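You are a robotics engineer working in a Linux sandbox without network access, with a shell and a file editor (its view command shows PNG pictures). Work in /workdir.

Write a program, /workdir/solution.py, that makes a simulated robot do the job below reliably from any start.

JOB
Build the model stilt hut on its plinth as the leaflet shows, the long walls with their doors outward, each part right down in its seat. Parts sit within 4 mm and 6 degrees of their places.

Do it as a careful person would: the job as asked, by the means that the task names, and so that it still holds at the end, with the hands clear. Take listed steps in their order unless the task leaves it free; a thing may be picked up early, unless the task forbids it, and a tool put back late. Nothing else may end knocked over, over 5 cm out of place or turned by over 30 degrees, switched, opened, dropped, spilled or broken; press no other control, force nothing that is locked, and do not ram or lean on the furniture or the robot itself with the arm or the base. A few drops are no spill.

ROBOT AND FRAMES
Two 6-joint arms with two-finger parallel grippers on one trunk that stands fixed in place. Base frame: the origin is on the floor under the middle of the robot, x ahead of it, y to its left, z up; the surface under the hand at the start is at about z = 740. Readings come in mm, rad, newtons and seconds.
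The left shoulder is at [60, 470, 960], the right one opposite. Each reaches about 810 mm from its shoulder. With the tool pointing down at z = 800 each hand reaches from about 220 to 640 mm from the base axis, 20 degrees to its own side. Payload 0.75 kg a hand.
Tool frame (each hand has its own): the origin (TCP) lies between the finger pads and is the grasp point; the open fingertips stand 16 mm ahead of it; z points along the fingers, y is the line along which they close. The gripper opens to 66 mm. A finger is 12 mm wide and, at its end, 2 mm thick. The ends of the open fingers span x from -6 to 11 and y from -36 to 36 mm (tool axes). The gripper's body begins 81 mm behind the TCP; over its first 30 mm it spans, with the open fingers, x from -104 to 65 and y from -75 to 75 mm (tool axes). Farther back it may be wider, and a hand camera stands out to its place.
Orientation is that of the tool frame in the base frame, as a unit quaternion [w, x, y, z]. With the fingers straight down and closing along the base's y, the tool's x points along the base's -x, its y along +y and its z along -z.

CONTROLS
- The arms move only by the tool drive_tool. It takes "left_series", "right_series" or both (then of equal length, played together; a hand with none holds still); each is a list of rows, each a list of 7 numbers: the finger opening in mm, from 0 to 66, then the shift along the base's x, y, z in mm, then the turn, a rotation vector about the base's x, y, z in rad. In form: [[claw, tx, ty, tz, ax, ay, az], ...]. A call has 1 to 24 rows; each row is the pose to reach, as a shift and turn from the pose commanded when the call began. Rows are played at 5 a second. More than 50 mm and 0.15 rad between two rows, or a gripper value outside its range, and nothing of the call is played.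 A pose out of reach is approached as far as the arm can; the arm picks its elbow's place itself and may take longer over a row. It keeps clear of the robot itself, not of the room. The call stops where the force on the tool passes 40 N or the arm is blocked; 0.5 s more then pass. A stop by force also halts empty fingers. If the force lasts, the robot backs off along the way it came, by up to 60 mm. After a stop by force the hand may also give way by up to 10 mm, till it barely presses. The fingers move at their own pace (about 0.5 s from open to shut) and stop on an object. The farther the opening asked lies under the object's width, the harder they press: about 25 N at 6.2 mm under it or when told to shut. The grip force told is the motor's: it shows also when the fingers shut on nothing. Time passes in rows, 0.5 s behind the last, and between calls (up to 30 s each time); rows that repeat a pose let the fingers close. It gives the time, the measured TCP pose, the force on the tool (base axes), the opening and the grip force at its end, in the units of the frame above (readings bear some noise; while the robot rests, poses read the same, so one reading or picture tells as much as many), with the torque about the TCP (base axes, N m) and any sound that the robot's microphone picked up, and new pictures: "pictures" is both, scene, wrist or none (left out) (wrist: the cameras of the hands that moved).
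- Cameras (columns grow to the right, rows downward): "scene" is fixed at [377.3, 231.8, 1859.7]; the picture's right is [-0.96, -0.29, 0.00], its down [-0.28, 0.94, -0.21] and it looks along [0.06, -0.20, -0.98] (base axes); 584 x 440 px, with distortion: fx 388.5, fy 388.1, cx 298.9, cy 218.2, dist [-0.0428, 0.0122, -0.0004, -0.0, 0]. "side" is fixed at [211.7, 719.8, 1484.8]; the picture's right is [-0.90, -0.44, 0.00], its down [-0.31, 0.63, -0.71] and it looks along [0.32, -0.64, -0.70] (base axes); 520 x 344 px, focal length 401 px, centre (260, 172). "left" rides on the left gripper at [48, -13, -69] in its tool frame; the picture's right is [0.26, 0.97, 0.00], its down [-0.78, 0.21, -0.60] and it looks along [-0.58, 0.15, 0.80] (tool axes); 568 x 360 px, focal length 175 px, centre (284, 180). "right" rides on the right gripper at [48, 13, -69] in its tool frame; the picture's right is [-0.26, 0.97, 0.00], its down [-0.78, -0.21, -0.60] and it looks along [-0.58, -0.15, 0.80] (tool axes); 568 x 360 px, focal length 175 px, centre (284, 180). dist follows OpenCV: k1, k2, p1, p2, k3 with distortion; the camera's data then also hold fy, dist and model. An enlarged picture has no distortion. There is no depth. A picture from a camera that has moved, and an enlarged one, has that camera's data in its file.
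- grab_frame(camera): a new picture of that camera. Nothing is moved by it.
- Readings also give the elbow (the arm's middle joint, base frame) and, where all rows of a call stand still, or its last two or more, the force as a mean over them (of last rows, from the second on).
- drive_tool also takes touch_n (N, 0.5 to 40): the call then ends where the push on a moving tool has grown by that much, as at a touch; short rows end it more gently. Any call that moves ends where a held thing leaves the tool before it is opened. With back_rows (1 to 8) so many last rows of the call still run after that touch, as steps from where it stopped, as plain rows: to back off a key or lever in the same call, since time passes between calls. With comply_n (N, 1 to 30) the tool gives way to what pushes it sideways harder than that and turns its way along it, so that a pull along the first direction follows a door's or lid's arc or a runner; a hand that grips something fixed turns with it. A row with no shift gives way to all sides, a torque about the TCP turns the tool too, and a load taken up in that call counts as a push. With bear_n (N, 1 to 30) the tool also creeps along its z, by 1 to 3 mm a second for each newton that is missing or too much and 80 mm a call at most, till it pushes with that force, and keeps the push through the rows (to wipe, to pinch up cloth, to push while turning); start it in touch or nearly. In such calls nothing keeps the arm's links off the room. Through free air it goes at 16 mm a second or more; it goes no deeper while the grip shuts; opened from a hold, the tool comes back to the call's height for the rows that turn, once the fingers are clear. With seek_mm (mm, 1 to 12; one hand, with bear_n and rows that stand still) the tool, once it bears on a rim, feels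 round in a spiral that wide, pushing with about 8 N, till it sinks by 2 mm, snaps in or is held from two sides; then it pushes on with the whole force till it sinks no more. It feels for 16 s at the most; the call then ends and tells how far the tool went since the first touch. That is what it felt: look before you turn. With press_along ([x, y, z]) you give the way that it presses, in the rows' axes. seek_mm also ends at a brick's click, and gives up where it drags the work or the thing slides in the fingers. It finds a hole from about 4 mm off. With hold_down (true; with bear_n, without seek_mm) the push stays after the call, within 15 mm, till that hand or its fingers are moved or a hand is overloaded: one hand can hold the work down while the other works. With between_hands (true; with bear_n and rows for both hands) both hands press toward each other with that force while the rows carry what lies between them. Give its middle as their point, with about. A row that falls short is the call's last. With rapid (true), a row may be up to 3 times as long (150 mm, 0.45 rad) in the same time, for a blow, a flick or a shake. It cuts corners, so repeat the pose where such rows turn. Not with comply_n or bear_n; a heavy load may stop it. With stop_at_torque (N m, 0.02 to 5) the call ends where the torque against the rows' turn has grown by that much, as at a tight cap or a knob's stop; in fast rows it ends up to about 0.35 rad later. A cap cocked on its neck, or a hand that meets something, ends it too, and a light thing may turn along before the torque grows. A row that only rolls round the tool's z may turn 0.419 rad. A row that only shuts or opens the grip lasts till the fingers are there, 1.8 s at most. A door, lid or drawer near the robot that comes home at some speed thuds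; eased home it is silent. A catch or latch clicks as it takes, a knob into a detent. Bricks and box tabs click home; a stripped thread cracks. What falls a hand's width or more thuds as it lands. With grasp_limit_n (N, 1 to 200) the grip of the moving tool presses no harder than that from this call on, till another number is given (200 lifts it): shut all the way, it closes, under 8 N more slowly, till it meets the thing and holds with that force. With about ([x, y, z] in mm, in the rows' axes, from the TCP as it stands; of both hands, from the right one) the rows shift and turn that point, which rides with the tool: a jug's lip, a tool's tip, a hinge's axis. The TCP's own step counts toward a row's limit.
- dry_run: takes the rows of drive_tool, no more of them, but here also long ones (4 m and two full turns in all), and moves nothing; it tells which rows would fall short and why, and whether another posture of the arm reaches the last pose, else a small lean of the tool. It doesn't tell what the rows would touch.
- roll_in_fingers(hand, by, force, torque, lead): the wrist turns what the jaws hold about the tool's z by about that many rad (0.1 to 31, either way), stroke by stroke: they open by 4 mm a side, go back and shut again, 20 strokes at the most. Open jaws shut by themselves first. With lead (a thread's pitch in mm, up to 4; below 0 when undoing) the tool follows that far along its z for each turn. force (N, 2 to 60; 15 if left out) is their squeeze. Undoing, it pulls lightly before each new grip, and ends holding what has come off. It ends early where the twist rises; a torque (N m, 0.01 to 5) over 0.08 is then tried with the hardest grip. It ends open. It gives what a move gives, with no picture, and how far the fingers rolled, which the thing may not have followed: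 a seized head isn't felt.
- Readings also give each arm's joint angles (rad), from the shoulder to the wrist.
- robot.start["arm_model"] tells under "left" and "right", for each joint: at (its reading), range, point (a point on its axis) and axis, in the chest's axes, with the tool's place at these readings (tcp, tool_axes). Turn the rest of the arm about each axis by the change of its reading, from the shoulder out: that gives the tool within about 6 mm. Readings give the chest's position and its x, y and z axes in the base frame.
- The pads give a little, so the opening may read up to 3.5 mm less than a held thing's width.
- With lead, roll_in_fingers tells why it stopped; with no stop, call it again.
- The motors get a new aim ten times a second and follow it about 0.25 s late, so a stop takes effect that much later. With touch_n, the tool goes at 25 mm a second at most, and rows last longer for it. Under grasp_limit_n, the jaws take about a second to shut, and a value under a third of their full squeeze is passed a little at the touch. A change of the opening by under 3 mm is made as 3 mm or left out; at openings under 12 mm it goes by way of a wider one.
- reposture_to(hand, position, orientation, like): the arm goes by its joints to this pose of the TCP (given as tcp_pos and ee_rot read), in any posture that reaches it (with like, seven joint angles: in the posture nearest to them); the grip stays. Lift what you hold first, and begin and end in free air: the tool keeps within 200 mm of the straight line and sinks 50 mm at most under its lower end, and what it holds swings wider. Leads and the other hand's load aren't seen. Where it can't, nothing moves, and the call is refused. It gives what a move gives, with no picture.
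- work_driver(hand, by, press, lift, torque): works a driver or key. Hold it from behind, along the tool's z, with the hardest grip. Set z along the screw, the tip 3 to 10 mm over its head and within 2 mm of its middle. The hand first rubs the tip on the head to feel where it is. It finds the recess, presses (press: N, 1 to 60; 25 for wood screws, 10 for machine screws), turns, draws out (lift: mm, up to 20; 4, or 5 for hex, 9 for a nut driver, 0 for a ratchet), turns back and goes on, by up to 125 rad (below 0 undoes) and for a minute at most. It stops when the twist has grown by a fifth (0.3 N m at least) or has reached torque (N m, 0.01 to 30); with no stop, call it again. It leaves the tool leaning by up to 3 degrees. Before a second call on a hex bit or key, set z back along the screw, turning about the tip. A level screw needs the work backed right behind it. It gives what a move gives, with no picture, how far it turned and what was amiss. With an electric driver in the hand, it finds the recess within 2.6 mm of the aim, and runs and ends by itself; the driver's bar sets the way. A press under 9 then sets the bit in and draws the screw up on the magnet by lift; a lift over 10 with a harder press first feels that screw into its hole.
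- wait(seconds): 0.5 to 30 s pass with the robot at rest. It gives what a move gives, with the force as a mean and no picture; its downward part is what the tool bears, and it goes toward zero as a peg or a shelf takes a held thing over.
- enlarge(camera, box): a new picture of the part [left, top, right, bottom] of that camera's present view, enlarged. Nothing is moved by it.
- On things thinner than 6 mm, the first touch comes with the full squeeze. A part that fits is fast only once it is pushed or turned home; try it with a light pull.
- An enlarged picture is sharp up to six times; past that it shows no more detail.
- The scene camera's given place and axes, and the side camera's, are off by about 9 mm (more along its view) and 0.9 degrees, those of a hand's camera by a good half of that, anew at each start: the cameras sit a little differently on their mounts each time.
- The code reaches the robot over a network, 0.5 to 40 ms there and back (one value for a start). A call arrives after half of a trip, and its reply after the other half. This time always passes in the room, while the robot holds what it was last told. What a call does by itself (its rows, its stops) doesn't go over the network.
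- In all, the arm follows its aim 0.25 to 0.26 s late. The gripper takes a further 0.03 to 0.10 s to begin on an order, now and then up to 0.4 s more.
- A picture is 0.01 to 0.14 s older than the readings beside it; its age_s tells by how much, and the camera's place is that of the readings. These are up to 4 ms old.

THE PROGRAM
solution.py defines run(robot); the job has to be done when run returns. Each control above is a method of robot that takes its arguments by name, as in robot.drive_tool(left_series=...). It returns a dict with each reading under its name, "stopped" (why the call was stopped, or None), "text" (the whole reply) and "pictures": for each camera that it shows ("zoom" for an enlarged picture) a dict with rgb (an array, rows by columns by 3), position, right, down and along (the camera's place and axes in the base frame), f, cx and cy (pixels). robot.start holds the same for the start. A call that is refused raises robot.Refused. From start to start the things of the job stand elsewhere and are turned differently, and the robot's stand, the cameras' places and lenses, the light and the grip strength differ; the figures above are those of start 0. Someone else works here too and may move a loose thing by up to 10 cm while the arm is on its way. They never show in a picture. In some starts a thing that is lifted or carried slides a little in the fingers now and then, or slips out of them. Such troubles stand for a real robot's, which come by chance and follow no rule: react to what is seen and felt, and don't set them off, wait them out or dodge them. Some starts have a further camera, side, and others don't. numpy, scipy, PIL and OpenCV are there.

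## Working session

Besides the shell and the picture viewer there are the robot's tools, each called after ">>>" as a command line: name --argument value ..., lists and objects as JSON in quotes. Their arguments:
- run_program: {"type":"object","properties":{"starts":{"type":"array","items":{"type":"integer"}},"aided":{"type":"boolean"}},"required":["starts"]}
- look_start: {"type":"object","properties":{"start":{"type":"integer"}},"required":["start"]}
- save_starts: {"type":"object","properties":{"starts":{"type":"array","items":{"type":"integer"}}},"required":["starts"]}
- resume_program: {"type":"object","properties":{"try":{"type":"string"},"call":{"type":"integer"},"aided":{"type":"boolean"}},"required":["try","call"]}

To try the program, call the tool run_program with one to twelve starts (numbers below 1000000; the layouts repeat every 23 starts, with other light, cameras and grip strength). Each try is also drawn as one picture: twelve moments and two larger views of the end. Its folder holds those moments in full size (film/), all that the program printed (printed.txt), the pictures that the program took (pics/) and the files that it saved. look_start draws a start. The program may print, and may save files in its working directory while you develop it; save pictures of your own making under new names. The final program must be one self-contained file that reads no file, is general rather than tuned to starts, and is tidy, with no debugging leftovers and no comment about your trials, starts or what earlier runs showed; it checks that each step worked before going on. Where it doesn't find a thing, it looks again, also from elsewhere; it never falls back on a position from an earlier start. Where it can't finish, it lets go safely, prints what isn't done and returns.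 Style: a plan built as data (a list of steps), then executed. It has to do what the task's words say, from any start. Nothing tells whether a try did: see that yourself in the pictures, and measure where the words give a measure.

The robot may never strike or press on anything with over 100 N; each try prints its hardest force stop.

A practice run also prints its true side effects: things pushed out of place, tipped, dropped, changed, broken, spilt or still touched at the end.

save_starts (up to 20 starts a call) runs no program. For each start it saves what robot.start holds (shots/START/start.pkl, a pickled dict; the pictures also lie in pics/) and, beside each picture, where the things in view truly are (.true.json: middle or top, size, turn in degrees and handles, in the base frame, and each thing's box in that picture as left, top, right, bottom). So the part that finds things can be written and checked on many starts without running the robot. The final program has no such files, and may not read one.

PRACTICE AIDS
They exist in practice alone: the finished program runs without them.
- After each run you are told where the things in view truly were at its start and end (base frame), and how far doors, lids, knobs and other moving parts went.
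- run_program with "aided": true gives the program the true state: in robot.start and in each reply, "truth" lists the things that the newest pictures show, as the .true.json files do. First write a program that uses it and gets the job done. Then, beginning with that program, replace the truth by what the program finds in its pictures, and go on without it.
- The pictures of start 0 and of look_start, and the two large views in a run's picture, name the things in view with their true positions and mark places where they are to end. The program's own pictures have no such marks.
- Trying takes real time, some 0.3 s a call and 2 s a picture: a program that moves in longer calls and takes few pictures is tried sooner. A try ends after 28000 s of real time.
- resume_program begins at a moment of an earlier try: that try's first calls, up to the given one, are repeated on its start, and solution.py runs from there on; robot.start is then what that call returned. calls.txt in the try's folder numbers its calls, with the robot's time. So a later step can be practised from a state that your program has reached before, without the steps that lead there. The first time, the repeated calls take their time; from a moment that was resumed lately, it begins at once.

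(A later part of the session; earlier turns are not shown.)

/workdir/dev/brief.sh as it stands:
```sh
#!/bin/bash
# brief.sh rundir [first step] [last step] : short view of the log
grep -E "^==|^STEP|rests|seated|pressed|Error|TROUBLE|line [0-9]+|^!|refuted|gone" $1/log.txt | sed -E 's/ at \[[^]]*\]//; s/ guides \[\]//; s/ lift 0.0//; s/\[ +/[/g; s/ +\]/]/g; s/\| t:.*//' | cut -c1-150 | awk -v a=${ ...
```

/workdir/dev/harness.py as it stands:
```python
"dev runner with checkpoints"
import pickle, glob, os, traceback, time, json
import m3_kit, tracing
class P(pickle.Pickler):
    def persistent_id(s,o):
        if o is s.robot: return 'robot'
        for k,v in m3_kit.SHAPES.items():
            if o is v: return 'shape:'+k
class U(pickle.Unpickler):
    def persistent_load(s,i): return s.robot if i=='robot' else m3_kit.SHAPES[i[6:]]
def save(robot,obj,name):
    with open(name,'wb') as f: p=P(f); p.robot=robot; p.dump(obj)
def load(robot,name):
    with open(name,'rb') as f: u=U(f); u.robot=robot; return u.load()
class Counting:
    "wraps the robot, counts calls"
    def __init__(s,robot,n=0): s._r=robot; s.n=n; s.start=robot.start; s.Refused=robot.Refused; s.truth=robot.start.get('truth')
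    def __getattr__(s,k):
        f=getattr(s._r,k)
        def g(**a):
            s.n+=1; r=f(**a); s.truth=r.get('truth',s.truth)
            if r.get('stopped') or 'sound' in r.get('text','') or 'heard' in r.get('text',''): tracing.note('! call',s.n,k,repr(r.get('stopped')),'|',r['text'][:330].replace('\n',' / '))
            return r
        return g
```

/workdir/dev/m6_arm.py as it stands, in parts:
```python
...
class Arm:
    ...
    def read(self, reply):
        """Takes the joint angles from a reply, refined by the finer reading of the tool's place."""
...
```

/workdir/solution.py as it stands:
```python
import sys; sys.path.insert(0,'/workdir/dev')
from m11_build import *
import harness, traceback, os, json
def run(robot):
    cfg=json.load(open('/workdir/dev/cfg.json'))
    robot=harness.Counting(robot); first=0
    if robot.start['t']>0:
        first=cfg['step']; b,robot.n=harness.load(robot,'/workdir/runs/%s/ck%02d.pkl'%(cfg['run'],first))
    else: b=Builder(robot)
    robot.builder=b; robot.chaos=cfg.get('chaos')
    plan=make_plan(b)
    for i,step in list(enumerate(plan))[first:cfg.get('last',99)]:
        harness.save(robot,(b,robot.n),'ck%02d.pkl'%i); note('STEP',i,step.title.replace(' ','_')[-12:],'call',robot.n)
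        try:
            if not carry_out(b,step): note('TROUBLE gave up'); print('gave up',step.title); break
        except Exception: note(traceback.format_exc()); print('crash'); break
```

```bash
cd /workdir && bash dev/brief.sh runs/034_start2 | cut -c1-900; bash dev/brief.sh runs/034_start9 | cut -c1-900
```

```text
0 c0
1 c13
2 c30
3 c48
4 c60 |== RELAY beam left cost 4.36 tilt 12.0 t 94.1 | rests 0.29 |== HAUL left cost 2.43 tilt 12.0 [-24.6 -42.7 24.1] [-32.17 27. 0.] [578.37 54.08 739.99] -90.58
5 c142 |== ready right roof half 8.67 5.68 3.91 |== RELAY roof right cost 5.68 tilt 32.0 t 173.0 | rests -0.82
6 c178 |== back left stilt left cost 1.26 tilt 23.0 t 230.4 | rests 0.72 seen [[-1.1, 0.4, 0.8]] | seated 0.94 [-0.32 -0.13 0.01 -0.27 -0.13 -0.01]
7 c232 |== back right stilt left cost 2.09 tilt 40.0 t 273.4 | rests -0.78 seen [[0.8, -1.2, -0.3]] | seated 0.92 [0.31 -0.38 -0.61 0.65 0.23 -0.01]
8 c280 |== front left stilt left cost 0.76 tilt 12.0 t 314.9 | rests 0.1 seen [[-1.2, 1.0, 0.1]] | seated 0.87 [0. 0.1 -0.17 0.01 -0.29 0.]
9 c333 |== front right stilt left cost 1.08 tilt 23.0 t 360.5 | rests 0.28 seen [[1.8, -0.7, 0.0]] | seated 0.92 [0.06 0.18 -0.04 0.03 -0.16 -0.]
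10 c380 |== left beam left cost 0.99 tilt 23.0 t 402.3 | rests 0.29 seen [[2.1, 2.1, 0.3], [1.4, 2.1, 0.5]] | seated 0.98 [-0.34 0.05 0.24 0.31 0.22 0.11]
11 c428 |== right beam left cost 1.97 tilt 40.0 t 450.1 | rests -0.64 seen [[-0.5, -0.4, -0.4], [-0.3, -0.4, -0.2]] | seated 0.96 [-0.23 -0.05 -0.17 -0.27 -0.15 0.11]
12 c471 |== back deck board left cost 3.37 tilt 40.0 t 492.4 | rests 0.07 seen [[0.3, 0.0, 0.1], [0.3, -1.0, 1.1]] | seated 0.89 [-0.07 -0.19 0.22 -0.04 0.46 0.79]
13 c517 |== front deck board left cost 5.29 tilt 40.0 t 534.1 | rests 8.06 seen [[-0.9, -0.6, 7.6], [-0.9, -0.3, 7.8]] lift 7.56 | seated 0.93 [-0.32 -0.24 0.32 0.33 0.25 0.33]
14 c555 |== RELAY wall right cost 6.43 tilt 0.0 t 580.1 | rests -2.04 |== back long wall left cost 3.08 tilt 46.0 t 618.1 | rests 0.18 seen [[-0.1, -0.8, -0.3], [-0.1, -1.2, 1.2]] | seated 0.75 [0.66 -0.55 0.36 -0.42 0.55 0.15]
15 c639 |== RELAY wall right cost 5.32 tilt 12.0 t 674.8 | rests 0.46 |== front long wall left cost 1.76 tilt 32.0 t 711.8 |! call 732 drive_tool None  | rests 1.19 seen [[-0.0, 0.5, 1.0], [-0.0, 1.1, 1.1]] | seated 0.69 [0.48 -0.06 0.24 -1.34 -0.45 -0.08] |== suspect back long wall | seated 0.19 [0. 0. 0. 0. 0. 0.] | seated 0.14 [0. 0. 0. 0. 0. 0.] | seated 0.13 [0. 0. 0. 0. 0. 0.] | seated 0.2 [0. 0. 0. 0. 0. 0.] |TROUBLE the back long wall isn't right in its seat | gone wall [598.33 89.01 833.46] 0.71 |== search left ((480, 260, 960), 0, 0, 0) |== search left ((480, 260, 960), -90, 0, 0) |== search left ((400, 330, 960), 90, 0, 0) |== search left ((330, 230, 1000), -40, 0, 180) |== search left ((470, 60, 1000), -60, 25, 90) |== search right ((480, 260, 960), 0, 0, 0) |== search right ((480, 260, 960), -90, 0, 0) |== search right ((400, 330, 960), 90, 0, 0) |== search right ((330, 230,

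0 c0
1 c14
2 c31
3 c49
4 c62 |== RELAY boat right cost 4.14 tilt 0.0 t 93.4 | rests -0.91 |== RELAY beam right cost 4.34 tilt 12.0 t 130.0 | rests -0.8 |== HAUL right cost 3.5 tilt 12.0 [39.9 -70.6 24.1] [-42. 0. 0.] [588.61 -14.06 740.] -89.64
5 c172 |== ready back deck board 9.16 7.46 4.76 |== RELAY deck left cost 7.46 tilt 32.0 t 202.0 | rests 0.43
6 c209 |== back left stilt left cost 2.47 tilt 40.0 t 246.5 | rests -0.28 seen [[-1.4, 0.1, 0.1]] | seated 0.91 [-0.46 -0.26 -0.04 -0.24 -0.54 0.01]
7 c254 |== back right stilt right cost 2.17 tilt 32.0 t 300.9 | rests -0.4 seen [[1.1, -0.4, 0.1]] | seated 0.94 [0.45 0.16 -0.48 0.3 0.33 -0.02]
8 c301 |== front left stilt left cost 1.3 tilt 23.0 t 345.8 | rests -0.31 seen [[-1.9, 0.6, 0.5]] | seated 0.91 [-0.25 -0.22 -0.01 -0.17 -0.14 0.]
9 c356 |== front right stilt left cost 2.28 tilt 40.0 t 390.3 | rests 4.38 seen [[0.1, -0.1, 3.8]] | seated 0.93 [0.33 -0.22 -0.23 0.45 0.14 -0.01]
10 c398 |== left beam left cost 2.23 tilt 40.0 t 426.1 | rests -0.46 seen [[-0.2, 0.7, -0.6], [0.6, 0.7, 1.0]] | seated 0.96 [0.21 0.1 0.26 -0.01 -0.55 -0.34]
11 c443 |== right beam right cost 1.69 tilt 40.0 t 478.1 | rests 0.62 seen [[0.5, -2.4, 0.3], [1.0, -2.4, 1.5]] | seated 0.93 [0.42 -0.04 0.11 -0.05 -0.93 -0.04]
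12 c487 |== back deck board right cost 4.36 tilt 46.0 t 515.4 | rests 0.22 seen [[0.8, -0.8, 1.1], [0.8, -0.5, 0.3]] | seated 0.91 [0.25 -0.63 0.42 0.16 -0.24 -0.67]
13 c533 |== front deck board left cost 5.42 tilt 51.0 t 561.2 | rests 8.12 seen [[-0.3, 0.1, 7.9], [-0.3, 0.3, 7.7]] lift 7.25 | seated 0.7 [0.16 -0.17 0.39 0.14 -0.07 -0.08]
14 c575 |== back long wall right cost 3.51 tilt 51.0 t 604.4 | rests 1.37 seen [[0.3, 0.6, 1.7], [0.3, 0.6, 1.2]] | seated 0.84 [0.13 0.62 0.56 0.39 0.01 -0.12]
15 c622 |== front long wall right cost 1.61 tilt 40.0 t 651.5 | rests 1.48 seen [[-1.0, 0.9, 1.0], [-1.0, 0.2, 0.6]] | seated 0.87 [0.11 -0.02 0.78 0.45 0.43 -0.31]
16 c666 |== left end wall right cost 6.18 tilt 57.0 t 691.9 | rests 27.12 seen [[-0.6, -0.7, 25.8], [-0.8, -0.7, 26.3]] lift 27.83 | seated 0.93 [-0.32 0.5 0.51 -0.44 0.53 -0.28]
17 c733 |== right end wall right cost 2.92 tilt 40.0 t 750.9 | rests 6.96 seen [[-0.0, -1.0, 6.0], [1.1, -1.0, 8.0]] lift 7.78 | seated 0.94 [0.17 0.27 0.13 -0.18 0.13 0.08]
18 c801 |== RELAY railing right cost 7.58 tilt 0.0 t 806.3 | rests -0.72 |== left railing left cost 3.28 tilt 23.0 t 845.7 | rests 5.3 seen [[-0.1, -1.0, 5.1], [0.0, -1.0, 6.8]] lift 0.57 | rests 11.77 seen [[0.1, -0.8, 11.7], [0.6, -0.8, 11.6]] | rests 4.7 seen [[-0.1, -0.2, 4.7], [-0.0, -0.2, 4.5]] | seated 0.91 [4.23 0.02 14.98 2.43 -3.63 1.08] |! call 923 drive_tool None  | seated 0.42 [0. 0. 0. 0. 0. 0.] | seated 0.41 [0. 0. 0. 0. 0. 0.] | seated 0.6 [0. 0.66 -1.6 0.05 2.24 -0.11]
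19 c931 |== right railing right cost 2.15 tilt 23.0 t 941.9 | rests 0.54 seen [[0.9, -0.7, 1.0], [0.6, -0.7, 0.5]] | seated 0.92 [0.85 0.02 0.1 -0.25 -0.59 0.32]
20 c977 |== left roof half right cost 3.47 tilt 57.0 t 980.7 | rests 0.31 seen [[-0.1, -0.2, 0.3], [0.3, -0.2, 1.0]] | seated 0.92 [0.2 0.08 1.02 -0.54 0.11 0.67]
21 c1021 |== right roof half right cost 3.1 tilt 40.0 t 1025.3 | rests 0.74 seen [[-0.5, 0.4, 0.4], [-0.7, 0.4, -0.0]] | seated 0.81 [-0.14 0.07 1.24 -0.12 -5.55 0.09] | seated 0.76 [-0.03 -0.04 0.16 -0.01 -0.13 0.32]
22 c1071 |== stairs left cost 1.76 tilt 23.0 t 1091.9 | rests 0.44 seen [[0.7, 0.7, 0.9]] | seated 0.82 [0.83 0.67 1.03 0.33 -0.25 0.27]
23 c1115 |== boat right cost 1.45 tilt 23.0 t 1140.4 | rests 0.49 seen [[0.6, -0.1, 0.4]] | seated 0.92 [0.34 0.02 0.98 -0.23 -0.33 0.3]
24 c1167 |== flagpole left cost 0.63 tilt 12.0 t 1190.8 | rests -0.32 seen [[0.6, 0.8, 0.8]] | seated 0.89 [-0.26 0.34 -0.42 0.12 -0.44 0.53]
25 c1213
26 c1213 |== inspect left railing | seated 0.29 [0. 0. 0. 0. 0. 0.] | seated 0.82 [-1.26 1.34 -2.2 -0.91 -5. -0.31] | seated 0.8 [-1.13 1.27 -2.34 -0.92 -4.92 -0.25] | seated 0.19 [0. 0. 0. 0. 0. 0.] |TROUBLE the left railing isn't right in its seat | gone railing [583.63 56.2 833.38] -0.49 |TROUBLE no part can be brought to the place of the left railing |TROUBLE no part can be brought to the place of the left railing |TROUBLE no part can be brought to the place of the left railing |TROUBLE no part can be brought to the place of the left railing |TROUBLE no part can be brought to the place of the left railing |TROUBLE no part can be brought to the place of the left railing |TROUBLE no part can be brought to the place of the left railing |TROUBLE no part can be brought to the place of the left railing |TROUBLE gave up
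```

```bash
cd /workdir && grep -n "== front long wall" runs/034_start2/log.txt; awk '/== front long wall/{f=1} f{print; n++} n>75{exit}' runs/034_start2/log.txt | cut -c1-230
```

```text
809:== front long wall left cost 1.76 tilt 32.0 at [-2.54  0.   29.26]  t 711.8
== front long wall left cost 1.76 tilt 32.0 at [-2.54  0.   29.26]  t 711.8
  alone 0.8 [ 0.13 -0.42 -0.01  0.01  0.    0.04]
  alone 0.77 [-1.69 -2.05  1.13 -1.67  0.78  0.4 ]
  #94 look t678
  each []
  look wall [  0.83 410.52] all [  0.87 618.6 ] bias [-0.3   0.44 -0.5   0.43  0.14 -0.17] sd [0.8  0.71 0.05 0.05 0.05 0.22]
  hover 0.57 5.3
  hover 1.88 4.54
  hover 0.21 -0.74
  alone 0.74 [-0.2  -0.32  0.   -0.03 -0.01 -0.06]
  alone 0.8 [ 0.6   0.81 -0.36  1.21 -0.43 -0.18]
  #95 look t680
  each []
  look wall [  0.78 433.72] all [  0.88 557.  ] bias [0.09 0.14 0.03 0.06 0.19 0.07] sd [0.72 0.65 0.05 0.05 0.05 0.22]
  hover 1.02 17.93
  hover 1.07 7.33
  hover 0.56 2.2
  hover 2.04 2.95
  hover 0.69 0.17
  lower 4.17 [-0.01 -0.35  6.57] [ 0.27 -0.01  0.58] [ 0.8 -3.6  3.4] None
  lower 1.17 [ 0.36  0.08 -0.39] [ 0.1  -0.35  0.19] [ 2.1 -6.2  1.1] None
  gripped 12.9 14.1 [ 0.09  0.23  0.85 -0.   -0.01  0.  ]
  alone 0.72 [-0.29 -0.14 -0.12 -0.17  0.3   0.48]
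  alone 0.73 [-0.46 -0.15 -0.16 -0.26  0.54  0.53]
  #96 look t693
  each []
  look wall [  0.73 375.04] all [  0.92 293.16] bias [-0.06  0.31 -0.    0.18 -0.12  0.09] sd [0.11 0.06 0.14 0.11 0.14 0.11]
  in hand [-0.26 -0.2  -0.07  0.11  0.18  0.24]
  hover 0.35 0.02
  alone 0.61 [ 0.06  0.01  0.11  0.06 -0.09 -0.04]
  alone 0.62 [-0.06  0.02  0.07 -0.22  0.17  0.13]
  #97 look t697
  each []
  look wall [  0.6 326.6] all [  0.84 510.8 ] bias [ 0.2   0.07  0.23  0.11 -0.27  0.19] sd [0.08 0.05 0.11 0.08 0.11 0.08]
  in hand [-0.2  -0.19  0.02  0.16  0.1   0.2 ]
  hover 1.13 3.69
  hover 0.94 -1.44
  hover 1.5 -1.44
  hover 0.77 -0.83
  lower 1.57 [ 1.06 -0.19  3.88] [-0.56 -1.37  0.53] [17.3 -9.1 -2. ] None
  lower -0.0 [ 1.07 -0.47  3.36] [-0.64 -1.48  0.53] [12.8 -6.8 -1.4] None
  lower -1.5 [ 1.26 -0.54  3.63] [-0.66 -1.59  0.44] [12.9 -7.4 -1. ] None
  lower -3.0 [ 0.98 -0.3   2.41] [-0.52 -1.71  0.38] [-0.2  0.2  1.2] None
  lower -4.5 [ 0.9  -0.38  2.32] [-0.51 -1.71  0.36] [-10.9   5.8   0.8] None
  peck [0. 0.] [0.36 0.92 7.12] 7.09
  hover 0.83 -0.69
  hover 0.78 -0.18
  hover 0.31 0.5
  lower 2.5 [ 0.42 -0.23  5.79] [-0.24 -1.4   0.35] [ 5.7 -3.2 -2.2] None
  lower -0.0 [ 1.58 -1.06  6.39] [-0.46 -1.88  0.23] [12.8 -7.5 -1.1] None
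  lower -1.5 [ 1.72 -0.88  5.32] [-0.51 -1.68  0.62] [-2.7  2.5  1. ] None
  peck [-0.33 -0.67] [ 0.5   1.08 10.12] 10.1
  hover 0.49 0.06
  lower 4.56 [ 0.37 -0.01  7.75] [-0.15 -1.26  0.43] [10.2 -4.6 -1.6] None
  lower 1.56 [ 2.24 -1.07  7.61] [-0.45 -1.97  0.24] [12.1 -5.6 -0.8] None
  lower -0.0 [-0.55  0.13  4.67] [-0.14 -1.23  0.06] [-14.9   7.6  -0.5] None
  lower -1.5 [ 0.41 -0.63  3.7 ] [-0.25 -1.2   0.18] [-8.8  4.1  0.9] None
  lower -3.0 [ 0.46 -0.99  2.36] [-0.31 -1.1   0.26] [-12.1   6.2   0.7] None
  lower -4.5 [ 0.18 -0.23  0.58] [-0.01 -1.03  0.13] [-7.9  3.5  2.1] None
  peck [-0.33 -0.67] [-0.1  -0.47  5.38] 5.38
  lower 2.38 [-0.22  0.1   5.26] [ 0.07 -0.9   0.1 ] [-13.3   6.8  -0.1] None
! call 732 drive_tool None | t: 756.9 / left_tcp_pos: [538.9, 94.6, 869.5] / left_ee_rot: [0.203, 0.693, 0.663, -0.199] / left_contact_force: [-5.5, 3.5, 1.7] / left_torque: [0.06, 0.21, -0.08] / left_grip_width: 12.9 / left_finge
  lower -0.62 [-0.12  0.01  5.27] [ 0.05 -0.91  0.13] [-5.5  3.5  1.7] None
  lower -2.12 [ 1.46 -0.65  1.19] [-0.28 -1.51  0.5 ] [11.2 -5.7  2.1] None
  lower -3.62 [ 0.94 -0.33  1.19] [-0.27 -1.32  0.46] [-8.7  4.3  1.2] None
  lower -5.12 [ 0.97 -0.35  1.2 ] [-0.28 -1.36  0.41] [-0.9  2.2  2.7] None
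  alone 0.59 [-0.05  0.08  0.12  0.11  0.02  0.04]
  alone 0.59 [-0.05  0.09  0.13  0.07  0.04  0.06]
  #98 look t729
  each [('wall', True, 0.16, 116)]
  look wall [  0.58 321.  ] all [  0.73 473.36] bias [ 0.25  0.27  0.47  0.29 -0.11  0.07] sd [0.1  0.07 0.13 0.11 0.13 0.1 ]
  in hand [-0.27 -0.14  0.14  0.25  0.14  0.22]
  rests 1.19 seen [[-0.0, 0.5, 1.0], [-0.0, 1.1, 1.1]] lift 0.0
  alone 0.69 [ 0.72 -0.17 -0.08 -1.3  -0.35 -0.1 ]
  alone 0.7 [ 0.9  -0.23 -0.19 -1.4  -0.43 -0.11]
  alone 0.74 [ 1.77  2.25 -0.66  1.44 -0.84 -0.33]
```

View /workdir/runs/034_start2/film.png

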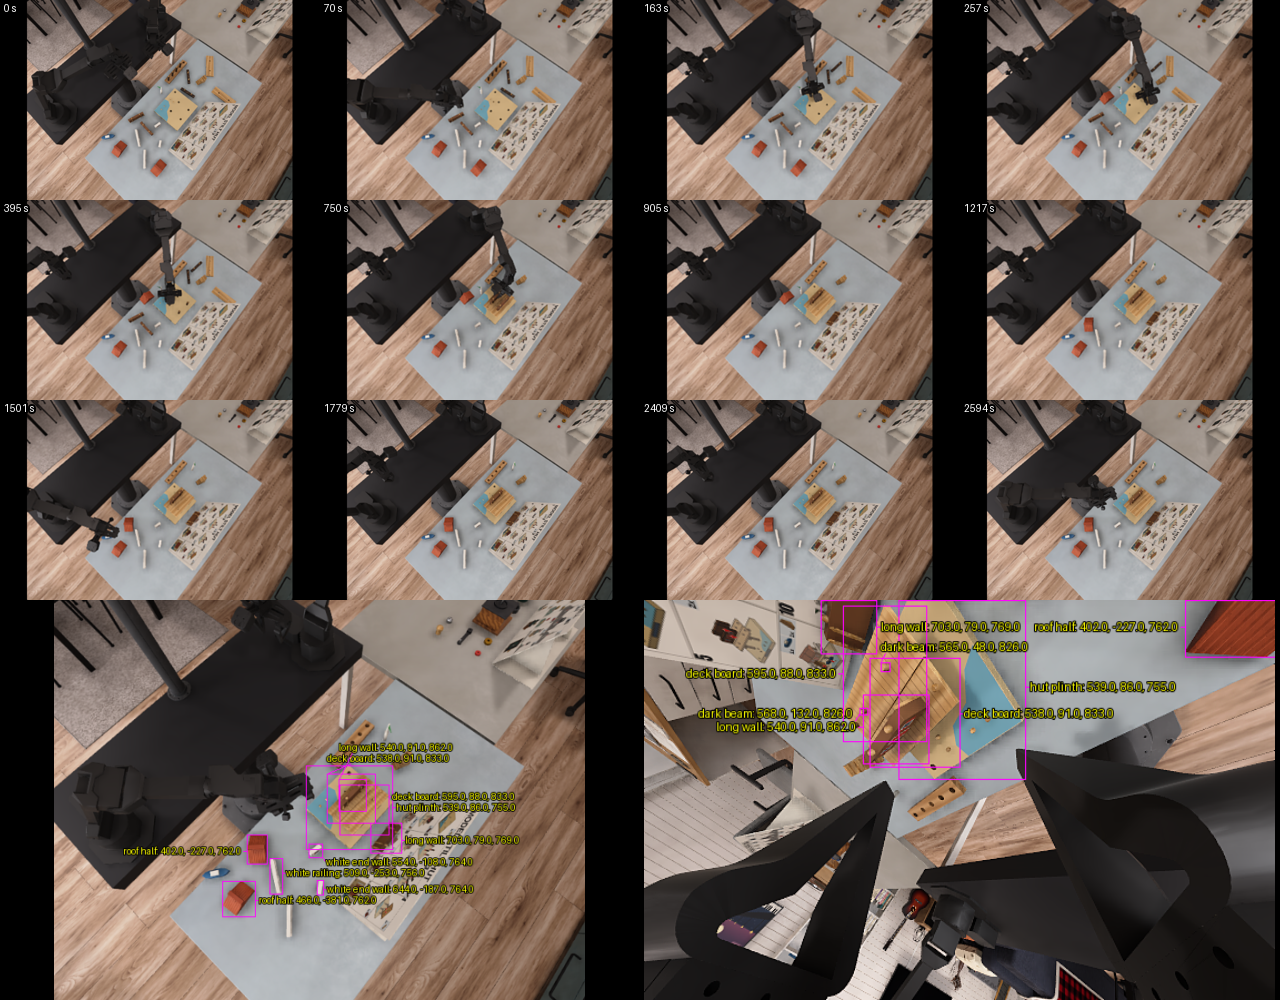

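```bash
cd /workdir && ls runs/034_start2/film; sed -n 712,735p runs/034_start2/calls.txt | cut -c1-260; python3 dev/zm.py a.jpg 2 1.0 runs/034_start2 97w 97 98w 98 2>&1 | tail -1; cat dev/zm.py
```

```text
00_0s.png
01_70s.png
02_163s.png
03_257s.png
04_395s.png
05_750s.png
06_905s.png
07_1217s.png
08_1501s.png
09_1779s.png
10_2409s.png
11_2594s.png
712 742.4 s drive_tool
713 743.1 s drive_tool
714 743.9 s drive_tool
715 744.6 s drive_tool
716 745.3 s drive_tool
717 746.0 s drive_tool
718 746.8 s drive_tool
719 747.5 s drive_tool
720 748.2 s drive_tool
721 748.9 s drive_tool
722 749.6 s drive_tool
723 750.4 s drive_tool
724 751.1 s drive_tool
725 751.8 s drive_tool
726 752.5 s drive_tool
727 753.2 s drive_tool
728 754.0 s drive_tool
729 754.7 s drive_tool
730 755.4 s drive_tool
731 756.1 s drive_tool
732 756.9 s drive_tool
733 757.6 s drive_tool
734 758.3 s drive_tool
735 759.0 s drive_tool
IndexError: list index out of range
"zm.py out cols scale run ids... : montage of the zoom halves of fit overlays"
import sys,glob,cv2,numpy as np
out,cols,k,run=sys.argv[1],int(sys.argv[2]),float(sys.argv[3]),sys.argv[4]; ims=[]
for a in sys.argv[5:]:
    if not a.rstrip('wb').isdigit(): run=a; continue
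    im=cv2.imread(glob.glob('runs/%s*/fits/%03d_*'%(run,int(a.rstrip('wb'))))[0]); h,w=im.shape[:2]
    if w>1000 and 'look' in glob.glob('runs/%s*/fits/%03d_*'%(run,int(a.rstrip('wb'))))[0]: im=im[:360,:568] if a.endswith('w') else im[:,568:]
    im=cv2.resize(im,None,fx=k,fy=k,interpolation=cv2.INTER_CUBIC if k>1 else cv2.INTER_AREA); cv2.putText(im,a,(4,16),0,.55,(255,0,255),2); ims.append(im)
H=max(i.shape[0] for i in ims); W=max(i.shape[1] for i in ims); ims=[np.pad(i,((0,H-i.shape[0]),(0,W-i.shape[1]),(0,0))) for i in ims]
ims+=[0*ims[0]]*(-len(ims)%cols); cv2.imwrite('v/'+out,np.vstack([np.hstack(ims[i:i+cols]) for i in range(0,len(ims),cols)]),[cv2.IMWRITE_JPEG_QUALITY,90])
```

```bash
cd /workdir && python3 dev/zm.py a.jpg 2 1.0 034_start2 97w 97 98w 98 && python3 - <<'E'
import cv2,numpy as np
a=cv2.imread('/workdir/v/a.jpg'); f=cv2.imread('/workdir/runs/034_start2/film/05_750s.png'); print(f.shape,a.shape)
h,w=f.shape[:2]; c=cv2.resize(f[int(h*.25):int(h*.65),int(w*.45):int(w*.8)],None,fx=3,fy=3,interpolation=cv2.INTER_CUBIC)
cv2.imwrite('/workdir/v/b.jpg',c)
E
```

```text
(400, 640, 3) (720, 1136, 3)
```

View /workdir/v/a.jpg

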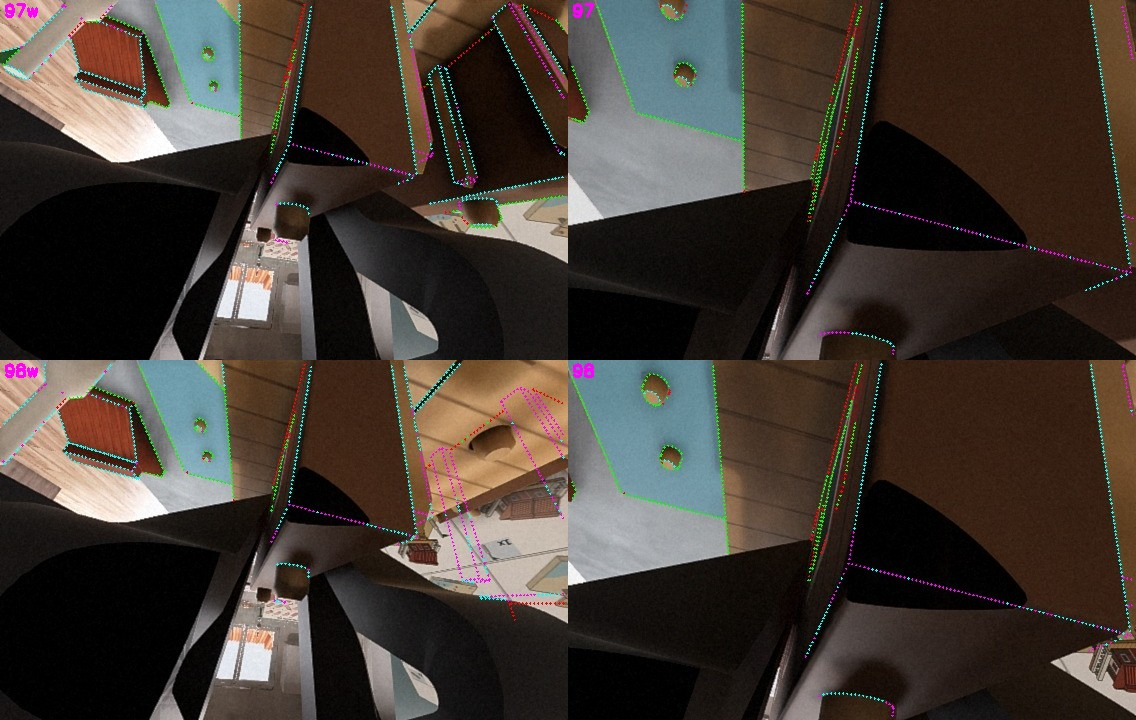

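View /workdir/v/b.jpg

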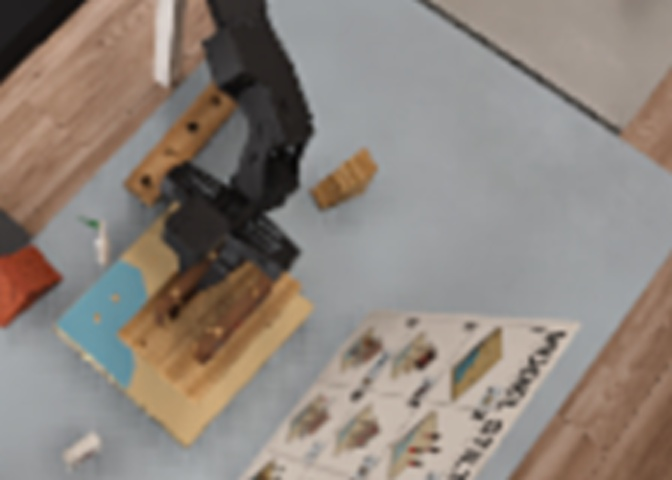

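```bash
cd /workdir && python3 - <<'E'
p='dev/harness.py'; s=open(p).read()
s=s.replace("s.n+=1; r=f(**a);","s.n+=1; open('args.jsonl','a').write(json.dumps([s.n,k,a])+'\\n'); r=f(**a);")
s=s.replace("r['text'][:330].replace('\\n',' / '))","' / '.join(l for l in r['text'].split('\\n') if not l.startswith(('left_','right_','chest','t:')))[:300])")
open(p,'w').write(s)
E
cat > dev/peek.py <<'E'
import numpy as np, cv2
def run(robot):
    for i in range(3):
        r=robot.grab_frame(camera='scene'); print(r.get('t'),[(t.get('name'),t.get('middle'),t.get('turn')) for t in r.get('truth',[]) if 'wall' in t.get('name','') and 'end' not in t['name'] or 'deck' in t['name'] or 'beam' in t['name']] if i else r.get('truth')[:1])
        if i==0: print([(t.get('name'),t.get('middle'),t.get('turn')) for t in r.get('truth',[]) if 'wall' in t.get('name','') and 'end' not in t['name'] or 'deck' in t['name'] or 'beam' in t['name']])
        for cam in ('left','side'):
            try: robot.grab_frame(camera=cam)
            except Exception as e: print(e)
        robot.wait(seconds=0.5)
E
cp dev/peek.py solution.py; awk '/== left railing/{f=1} f{print; n++} n>110{exit}' runs/034_start9/log.txt | grep -v -E "alone|each \[\]" | cut -c1-200
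```

```text
== left railing left cost 3.28 tilt 23.0 at [ 0.   33.47 41.06]  t 845.7
  #112 look t939
  look railing [  0.99 127.8 ] all [  0.87 303.88] bias [ 0.11 -0.04  0.93 -0.06  0.01  0.07] sd [0.77 0.85 0.05 0.05 0.05 0.27]
  hover 0.55 4.75
  hover 2.01 2.35
  hover 0.85 -1.33
  #113 look t942
  look railing [  0.94 131.76] all [  0.86 277.72] bias [ 0.17 -0.09  0.67 -0.1  -0.04  0.08] sd [0.69 0.74 0.05 0.05 0.05 0.26]
  hover 0.98 3.55
  hover 0.57 0.29
  lower 4.29 [-0.5  -0.16  4.51] [ 0.19  0.62 -0.18] [-3.6  4.2  3.3] None
  lower 1.29 [-0.86 -0.09  0.83] [ 0.24  0.68 -0.24] [-2.9  3.4  3.6] None
  lower -0.21 [-0.72 -0.44  0.24] [ 0.3   0.42 -0.24] [-2.2  3.8  3.7] None
  gripped 10.8 11.7 [ 0.32  0.99  0.74 -0.01 -0.01 -0.  ]
  #114 look t960
  look railing [  0.92 220.6 ] all [   0.88 1034.52] bias [-0.11 -0.21  0.15  0.12 -0.12 -0.16] sd [0.15 0.92 0.8  1.14 0.38 0.16]
  in hand [-2.74  2.37 -3.18  3.92  3.59 -0.21]
  hover 2.5 -3.19
  hover 1.41 2.85
  #115 look t964
  look railing [  0.93 207.36] all [  0.88 982.4 ] bias [ 0.11  0.09 -0.02  0.28 -0.11 -0.07] sd [0.12 0.83 0.77 1.05 0.34 0.13]
  in hand [-2.93  2.22 -3.19  3.68  3.99 -0.14]
  hover 1.79 4.41
  hover 1.65 3.06
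  hover 1.49 -3.98
  hover 2.63 -1.23
  hover 0.73 5.3
  lower 8.46 [-0.22  0.44  5.8 ] [-0.49 -1.   -0.51] [ 4.7 -4.8 -3.7] None
  lower 2.19 [ 0.37 -0.7   2.86] [-0.83 -1.25 -0.66] [ 11.8 -14.2  -0.7] None
  lower -0.0 [ 0.48 -1.25  2.2 ] [-0.95 -1.32 -0.77] [ 11.3 -13.2   0.1] None
  lower -1.5 [ 1.05 -1.11  2.  ] [-1.01 -1.5  -0.65] [ 12.5 -13.4   1.1] None
  lower -3.0 [ 1.14 -1.2   2.09] [-1.05 -1.53 -0.67] [ 10.  -12.2   1.4] None
  peck [0. 0.] [-1.17 -1.18  6.24] 5.3
  #116 look t976
  each [('deck', True, 0.57, 14)]
  look railing [  0.99 210.04] all [  0.86 973.72] bias [ 0.03 -0.19  0.2   0.18 -0.06 -0.16] sd [0.13 0.79 0.81 1.04 0.34 0.13]
  in hand [-3.08  2.21 -3.31  3.63  4.3  -0.13]
  rests 5.3 seen [[-0.1, -1.0, 5.1], [0.0, -1.0, 6.8]] lift 0.57
  #117 look t984
  each [('deck', True, 0.61, 12)]
  look railing [  0.89 185.88] all [  0.89 883.04] bias [-0.02 -0.24  0.32  0.08 -0.07 -0.1 ] sd [0.14 0.75 0.8  0.99 0.35 0.14]
  in hand [-3.4   2.46 -3.49  3.91  4.78 -0.12]
  hover 2.02 -3.36
  hover 0.96 -2.08
  #118 look t988
  each [('deck', True, 0.62, 14)]
  look railing [  0.98 198.04] all [  0.88 958.92] bias [ 0.17 -0.11  0.06  0.06 -0.06 -0.1 ] sd [0.12 0.71 0.79 0.93 0.33 0.11]
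  in hand [-3.36  2.46 -3.42  3.83  4.84 -0.03]
  hover 1.05 1.4
  hover 1.4 0.87
  hover 1.5 0.68
  hover 1.1 1.01
  lower 4.42 [1.1  0.29 7.53] [0.32 0.13 0.43] [ 3.2 -3.9  2.7] None
  peck [0. 0.] [ 0.32 -1.07 11.68] 11.77
  #119 look t993
  look railing [  0.98 207.76] all [  0.87 961.16] bias [ 0.04 -0.09  0.06  0.05 -0.07 -0.12] sd [0.13 0.73 0.84 0.96 0.34 0.12]
  in hand [-3.35  2.51 -3.38  3.8   4.88  0.03]
  rests 11.77 seen [[0.1, -0.8, 11.7], [0.6, -0.8, 11.6]] lift 0.0
  #120 look t997
  each [('deck', True, 0.63, 12)]
  look railing [  0.92 186.24] all [  0.88 879.92] bias [ 0.08  0.04  0.14  0.03 -0.04 -0.08] sd [0.14 0.7  0.82 0.92 0.34 0.13]
  in hand [-3.69  2.59 -3.42  3.87  5.37 -0.02]
  hover 0.52 1.02
  #121 look t1000
  look railing [  0.97 193.48] all [  0.87 944.08] bias [ 0.14 -0.11  0.1   0.02 -0.06 -0.13] sd [0.12 0.66 0.8  0.88 0.32 0.11]
  in hand [-3.56  2.52 -3.3   3.75  5.22  0.03]
  hover 1.8 -2.76
  hover 1.73 -2.76
  hover 0.24 0.56
  lower 2.95 [ 1.07 -0.77  4.45] [ 0.02 -0.05  0.21] [-2.3  3.6  2.7] None
  lower -0.0 [0.47 0.01 0.46] [0.53 0.12 0.18] [-12.5  14.6   1.5] None
  peck [0. 0.] [ 0.03 -0.47  4.62] 4.7
  #122 look t1009
  each [('deck', True, 0.58, 15)]
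  look railing [  1.   215.52] all [  0.87 981.  ] bias [-0.07  0.01  0.06  0.02 -0.09 -0.02] sd [0.13 0.7  0.85 0.92 0.33 0.12]
  in hand [-3.38  2.46 -3.27  3.72  5.08  0.15]
  rests 4.7 seen [[-0.1, -0.2, 4.7], [-0.0, -0.2, 4.5]] lift 0.0
  lower 1.16 [0.8  0.16 2.84] [ 0.8  -0.03  0.28] [-9.2 10.   1.8] None
  lower -0.34 [ 1.43 -1.15  2.73] [ 0.54 -0.26  0.31] [ 4.1 -3.8  5.6] None
  lower -1.84 [ 1.04 -0.42 -1.57] [ 0.6  -0.26  0.36] [ 6.1 -7.3  5.3] None
  #123 look t1048
  look railing [  0.91 223.88] all [  0.88 984.76] bias [ 0.01  0.22  0.29  0.14 -0.05  0.02] sd [0.43 0.98 4.7  1.82 1.78 0.26]
  seated 0.91 [ 4.23  0.02 14.98  2.43 -3.63  1.08]
! call 923 drive_tool None | t: 926.7 / left_tcp_pos: [534.8, 56.6, 944.6] / left_ee_rot: [-0.06, 0.965, -0.064, 0.248] / left_contact_force: [-14.8, 17.9, -2.7] / left_torque: [-0.12, -0.23, -0.08] /
  #124 look t1060
  look railing [  0.42 395.92] all [  0.89 799.84] bias [ 0.52 -0.56 -0.18 -0.03 -0.07  0.09] sd [0.37 0.31 0.52 0.57 0.4  0.4 ]
```

>>> resume_program --try "034_start2" --call 729 --aided true

```text
start 2: the program ran to its end; ended at 758 s after 12 calls; force stops 0; side effects: hut wall2 is still touched; picture: runs/035_start2/film.png
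truly, at the start (base frame, mm): hut plinth middle [572.0, 59.0, 755.0], turned -90.0 degrees; dark stilt middle [389.0, 329.0, 782.0], turned -88.0 degrees; dark stilt middle [391.0, 283.0, 782.0], turned -88.0 degrees; dark stilt middle [392.0, 237.0, 782.0], turned -88.0 degrees; dark stilt middle [394.0, 191.0, 782.0], turned -88.0 degrees; dark beam middle [559.0, 208.0, 754.0], turned -85.0 degrees; deck board middle [771.0, 350.0, 747.0], turned 0.0 degrees; long wall middle [412.0, -161.0, 768.0], turned -110.0 degrees; white end wall middle [554.0, -108.0, 764.0], turned -13.0 degrees; roof half middle [466.0, -381.0, 762.0], turned 6.0 degrees; white railing middle [509.0, -253.0, 756.0], turned -125.0 degrees; dark beam middle [484.0, 310.0, 754.0], turned 43.0 degrees; deck board middle [552.0, 489.0, 747.0], turned 125.0 degrees; long wall middle [514.0, -170.0, 768.0], turned -5.0 degrees; white end wall middle [644.0, -187.0, 764.0], turned 30.0 degrees; roof half middle [730.0, -301.0, 762.0], turned 0.0 degrees
truly, at the end (base frame, mm): hut plinth middle [539.0, 86.0, 755.0], turned -92.0 degrees; dark stilt middle [522.0, 50.0, 784.0], turned 167.0 degrees; dark stilt middle [526.0, 134.0, 784.0], turned 178.0 degrees; deck board middle [538.0, 90.0, 833.0], turned -92.0 degrees; long wall middle [593.0, 89.0, 862.0], turned 88.0 degrees; white end wall middle [554.0, -108.0, 764.0], turned -13.0 degrees; roof half middle [466.0, -381.0, 762.0], turned 6.0 degrees; white railing middle [509.0, -253.0, 756.0], turned -125.0 degrees; deck board middle [595.0, 88.0, 833.0], turned 88.0 degrees; long wall middle [539.0, 90.0, 868.0], turned -92.0 degrees; white end wall middle [644.0, -187.0, 764.0], turned 30.0 degrees; roof half middle [365.0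, -9.0, 762.0], turned -8.0 degrees; white railing middle [630.0, -318.0, 756.0], turned 42.0 degrees; white flag pole middle [408.0, 80.0, 796.0], turned -162.0 degrees; wooden stair middle [576.0, 335.0, 774.0], turned -25.0 degrees; blue boat middle [354.0, -376.0, 752.0], turned 53.0 degrees
None [{'name': 'hut plinth', 'centre': [539.0, 86.0, 755.0], 'size': [220.0, 205.0, 31.0], 'yaw': -92.0, 'tilt': 0, 'foot_top_z': [740.0, 771.0]}]
[('dark beam', None, None), ('deck board', None, None), ('long wall', None, None), ('dark beam', None, None), ('deck board', None, None), ('long wall', None, None)]
None [('deck board', None, None), ('long wall', None, None), ('dark beam', None, None), ('deck board', None, None), ('long wall', None, None)]
None [('deck board', None, None), ('long wall', None, None), ('dark beam', None, None), ('deck board', None, None), ('long wall', None, None)]
```

```bash
cd /workdir && cat > dev/peek.py <<'E'
import numpy as np, cv2
def run(robot):
    for i in range(3):
        r=robot.grab_frame(camera='left' if i==0 else 'scene')
        print([(t['name'][:4],*t['centre'],t['yaw'],t['tilt'],t['foot_top_z']) for t in r.get('truth',[]) if t['name'][:4] in ('long','deck','dark','hut ')])
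E
cp dev/peek.py solution.py
```

```text
(no output)
```

>>> resume_program --try "034_start2" --call 731 --aided true

```text
start 2: the program ran to its end; ended at 756 s after 3 calls; force stops 0; side effects: hut wall2 is still touched; picture: runs/036_start2/film.png
truly, at the start (base frame, mm): hut plinth middle [572.0, 59.0, 755.0], turned -90.0 degrees; dark stilt middle [389.0, 329.0, 782.0], turned -88.0 degrees; dark stilt middle [391.0, 283.0, 782.0], turned -88.0 degrees; dark stilt middle [392.0, 237.0, 782.0], turned -88.0 degrees; dark stilt middle [394.0, 191.0, 782.0], turned -88.0 degrees; dark beam middle [559.0, 208.0, 754.0], turned -85.0 degrees; deck board middle [771.0, 350.0, 747.0], turned 0.0 degrees; long wall middle [412.0, -161.0, 768.0], turned -110.0 degrees; white end wall middle [554.0, -108.0, 764.0], turned -13.0 degrees; roof half middle [466.0, -381.0, 762.0], turned 6.0 degrees; white railing middle [509.0, -253.0, 756.0], turned -125.0 degrees; dark beam middle [484.0, 310.0, 754.0], turned 43.0 degrees; deck board middle [552.0, 489.0, 747.0], turned 125.0 degrees; long wall middle [514.0, -170.0, 768.0], turned -5.0 degrees; white end wall middle [644.0, -187.0, 764.0], turned 30.0 degrees; roof half middle [730.0, -301.0, 762.0], turned 0.0 degrees
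truly, at the end (base frame, mm): hut plinth middle [539.0, 86.0, 755.0], turned -92.0 degrees; dark stilt middle [522.0, 50.0, 784.0], turned 167.0 degrees; dark stilt middle [526.0, 134.0, 784.0], turned 178.0 degrees; deck board middle [538.0, 91.0, 833.0], turned -92.0 degrees; long wall middle [593.0, 89.0, 862.0], turned 88.0 degrees; white end wall middle [554.0, -108.0, 764.0], turned -13.0 degrees; roof half middle [466.0, -381.0, 762.0], turned 6.0 degrees; white railing middle [509.0, -253.0, 756.0], turned -125.0 degrees; deck board middle [595.0, 88.0, 833.0], turned 88.0 degrees; long wall middle [539.0, 91.0, 867.0], turned -92.0 degrees; white end wall middle [644.0, -187.0, 764.0], turned 30.0 degrees; roof half middle [365.0, -9.0, 762.0], turned -8.0 degrees; white railing middle [630.0, -318.0, 756.0], turned 42.0 degrees; white flag pole middle [408.0, 80.0, 796.0], turned -162.0 degrees; wooden stair middle [576.0, 335.0, 774.0], turned -25.0 degrees; blue boat middle [354.0, -376.0, 752.0], turned 53.0 degrees
[('hut ', 539.0, 86.0, 755.0, -92.0, 0, [740.0, 771.0]), ('dark', 522.0, 50.0, 784.0, 167.0, 0, [746.0, 823.0]), ('dark', 526.0, 134.0, 784.0, 178.0, 0, [746.0, 823.0]), ('deck', 538.0, 91.0, 833.0, -92.0, 0, [826.0, 841.0]), ('long', 593.0, 89.0, 862.0, 88.0, 0, [834.0, 891.0]), ('deck', 595.0, 88.0, 833.0, 88.0, 0, [826.0, 841.0]), ('long', 539.0, 91.0, 867.0, -92.0, 1, [838.0, 895.0])]
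[('hut ', 539.0, 86.0, 755.0, -92.0, 0, [740.0, 771.0]), ('dark', 522.0, 50.0, 784.0, 167.0, 0, [746.0, 823.0]), ('dark', 526.0, 134.0, 784.0, 178.0, 0, [746.0, 823.0]), ('deck', 538.0, 91.0, 833.0, -92.0, 0, [826.0, 841.0]), ('long', 593.0, 89.0, 862.0, 88.0, 0, [834.0, 891.0]), ('deck', 595.0, 88.0, 833.0, 88.0, 0, [826.0, 841.0]), ('long', 539.0, 91.0, 867.0, -92.0, 1, [838.0, 895.0])]
[('hut ', 539.0, 86.0, 755.0, -92.0, 0, [740.0, 771.0]), ('dark', 522.0, 50.0, 784.0, 167.0, 0, [746.0, 823.0]), ('dark', 526.0, 134.0, 784.0, 178.0, 0, [746.0, 823.0]), ('deck', 538.0, 91.0, 833.0, -92.0, 0, [826.0, 841.0]), ('long', 593.0, 89.0, 862.0, 88.0, 0, [834.0, 891.0]), ('deck', 595.0, 88.0, 833.0, 88.0, 0, [826.0, 841.0]), ('long', 539.0, 91.0, 867.0, -92.0, 1, [838.0, 895.0])]
```

```bash
cd /workdir; python3 dev/zm.py a.jpg 3 0.75 034_start9 113 114 121 122 123w 123
```

```text
(no output)
```

View /workdir/v/a.jpg

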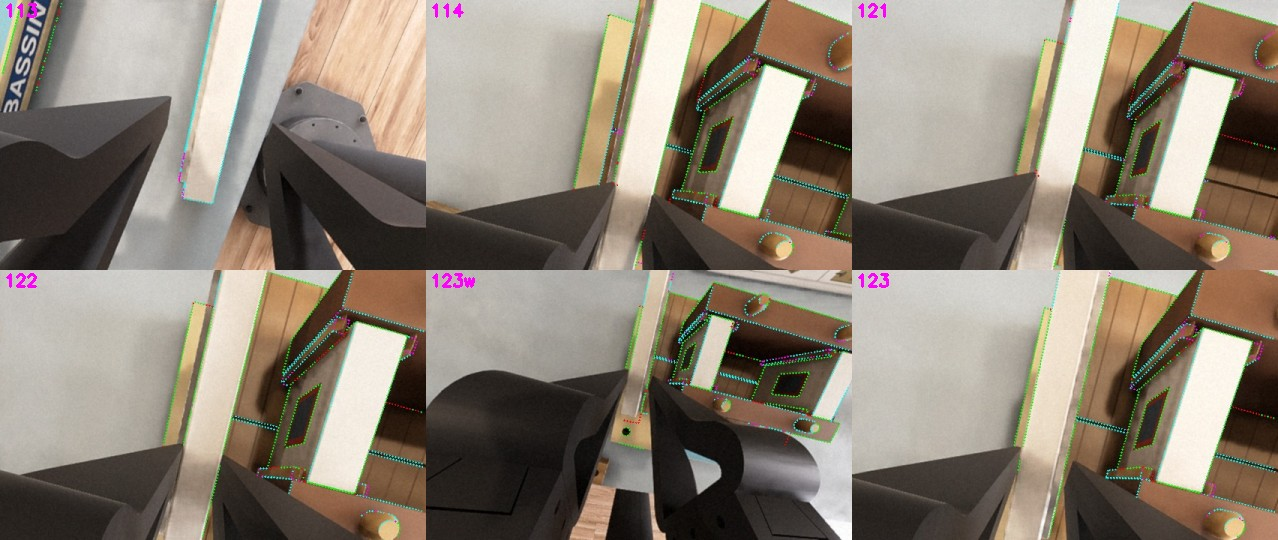

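```bash
cd /workdir && cat > dev/peek.py <<'E'
import numpy as np, cv2
def run(robot):
    for i in range(3):
        w=robot.wait(seconds=0.7)
        r=robot.grab_frame(camera='scene')
        print(w['t'],w['text'][-80:],[(t['name'][:4],*t['centre'],t['yaw'],t['tilt']) for t in r.get('truth',[]) if t['name'][:4] in ('long',)])
E
cp dev/peek.py solution.py
```

```text
(no output)
```

>>> resume_program --try "034_start2" --call 731 --aided true

```text
start 2: the program ran to its end; ended at 760 s after 6 calls; force stops 0; side effects: hut wall2 is still touched; picture: runs/037_start2/film.png
truly, at the start (base frame, mm): hut plinth middle [572.0, 59.0, 755.0], turned -90.0 degrees; dark stilt middle [389.0, 329.0, 782.0], turned -88.0 degrees; dark stilt middle [391.0, 283.0, 782.0], turned -88.0 degrees; dark stilt middle [392.0, 237.0, 782.0], turned -88.0 degrees; dark stilt middle [394.0, 191.0, 782.0], turned -88.0 degrees; dark beam middle [559.0, 208.0, 754.0], turned -85.0 degrees; deck board middle [771.0, 350.0, 747.0], turned 0.0 degrees; long wall middle [412.0, -161.0, 768.0], turned -110.0 degrees; white end wall middle [554.0, -108.0, 764.0], turned -13.0 degrees; roof half middle [466.0, -381.0, 762.0], turned 6.0 degrees; white railing middle [509.0, -253.0, 756.0], turned -125.0 degrees; dark beam middle [484.0, 310.0, 754.0], turned 43.0 degrees; deck board middle [552.0, 489.0, 747.0], turned 125.0 degrees; long wall middle [514.0, -170.0, 768.0], turned -5.0 degrees; white end wall middle [644.0, -187.0, 764.0], turned 30.0 degrees; roof half middle [730.0, -301.0, 762.0], turned 0.0 degrees
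truly, at the end (base frame, mm): hut plinth middle [539.0, 86.0, 755.0], turned -92.0 degrees; dark stilt middle [522.0, 50.0, 784.0], turned 167.0 degrees; dark stilt middle [526.0, 134.0, 784.0], turned 178.0 degrees; deck board middle [538.0, 91.0, 833.0], turned -92.0 degrees; long wall middle [593.0, 89.0, 862.0], turned 88.0 degrees; white end wall middle [554.0, -108.0, 764.0], turned -13.0 degrees; roof half middle [466.0, -381.0, 762.0], turned 6.0 degrees; white railing middle [509.0, -253.0, 756.0], turned -125.0 degrees; deck board middle [595.0, 88.0, 833.0], turned 88.0 degrees; long wall middle [539.0, 91.0, 867.0], turned -92.0 degrees; white end wall middle [644.0, -187.0, 764.0], turned 30.0 degrees; roof half middle [365.0, -9.0, 762.0], turned -8.0 degrees; white railing middle [630.0, -318.0, 756.0], turned 42.0 degrees; white flag pole middle [408.0, 80.0, 796.0], turned -162.0 degrees; wooden stair middle [576.0, 335.0, 774.0], turned -25.0 degrees; blue boat middle [354.0, -376.0, 752.0], turned 53.0 degrees
757.3 .2, -0.1, 960.0]
chest axes: [[1.0, 0.0, 0.0], [0.0, 1.0, 0.0], [0.0, 0.0, 1.0]] [('long', 593.0, 89.0, 862.0, 88.0, 0), ('long', 539.0, 91.0, 867.0, -92.0, 1)]
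758.6 .2, -0.1, 960.0]
chest axes: [[1.0, 0.0, 0.0], [0.0, 1.0, 0.0], [0.0, 0.0, 1.0]] [('long', 593.0, 89.0, 862.0, 88.0, 0), ('long', 539.0, 91.0, 867.0, -92.0, 1)]
759.8 .2, -0.1, 960.0]
chest axes: [[1.0, 0.0, 0.0], [0.0, 1.0, 0.0], [0.0, 0.0, 1.0]] [('long', 593.0, 89.0, 862.0, 88.0, 0), ('long', 539.0, 91.0, 867.0, -92.0, 1)]
```

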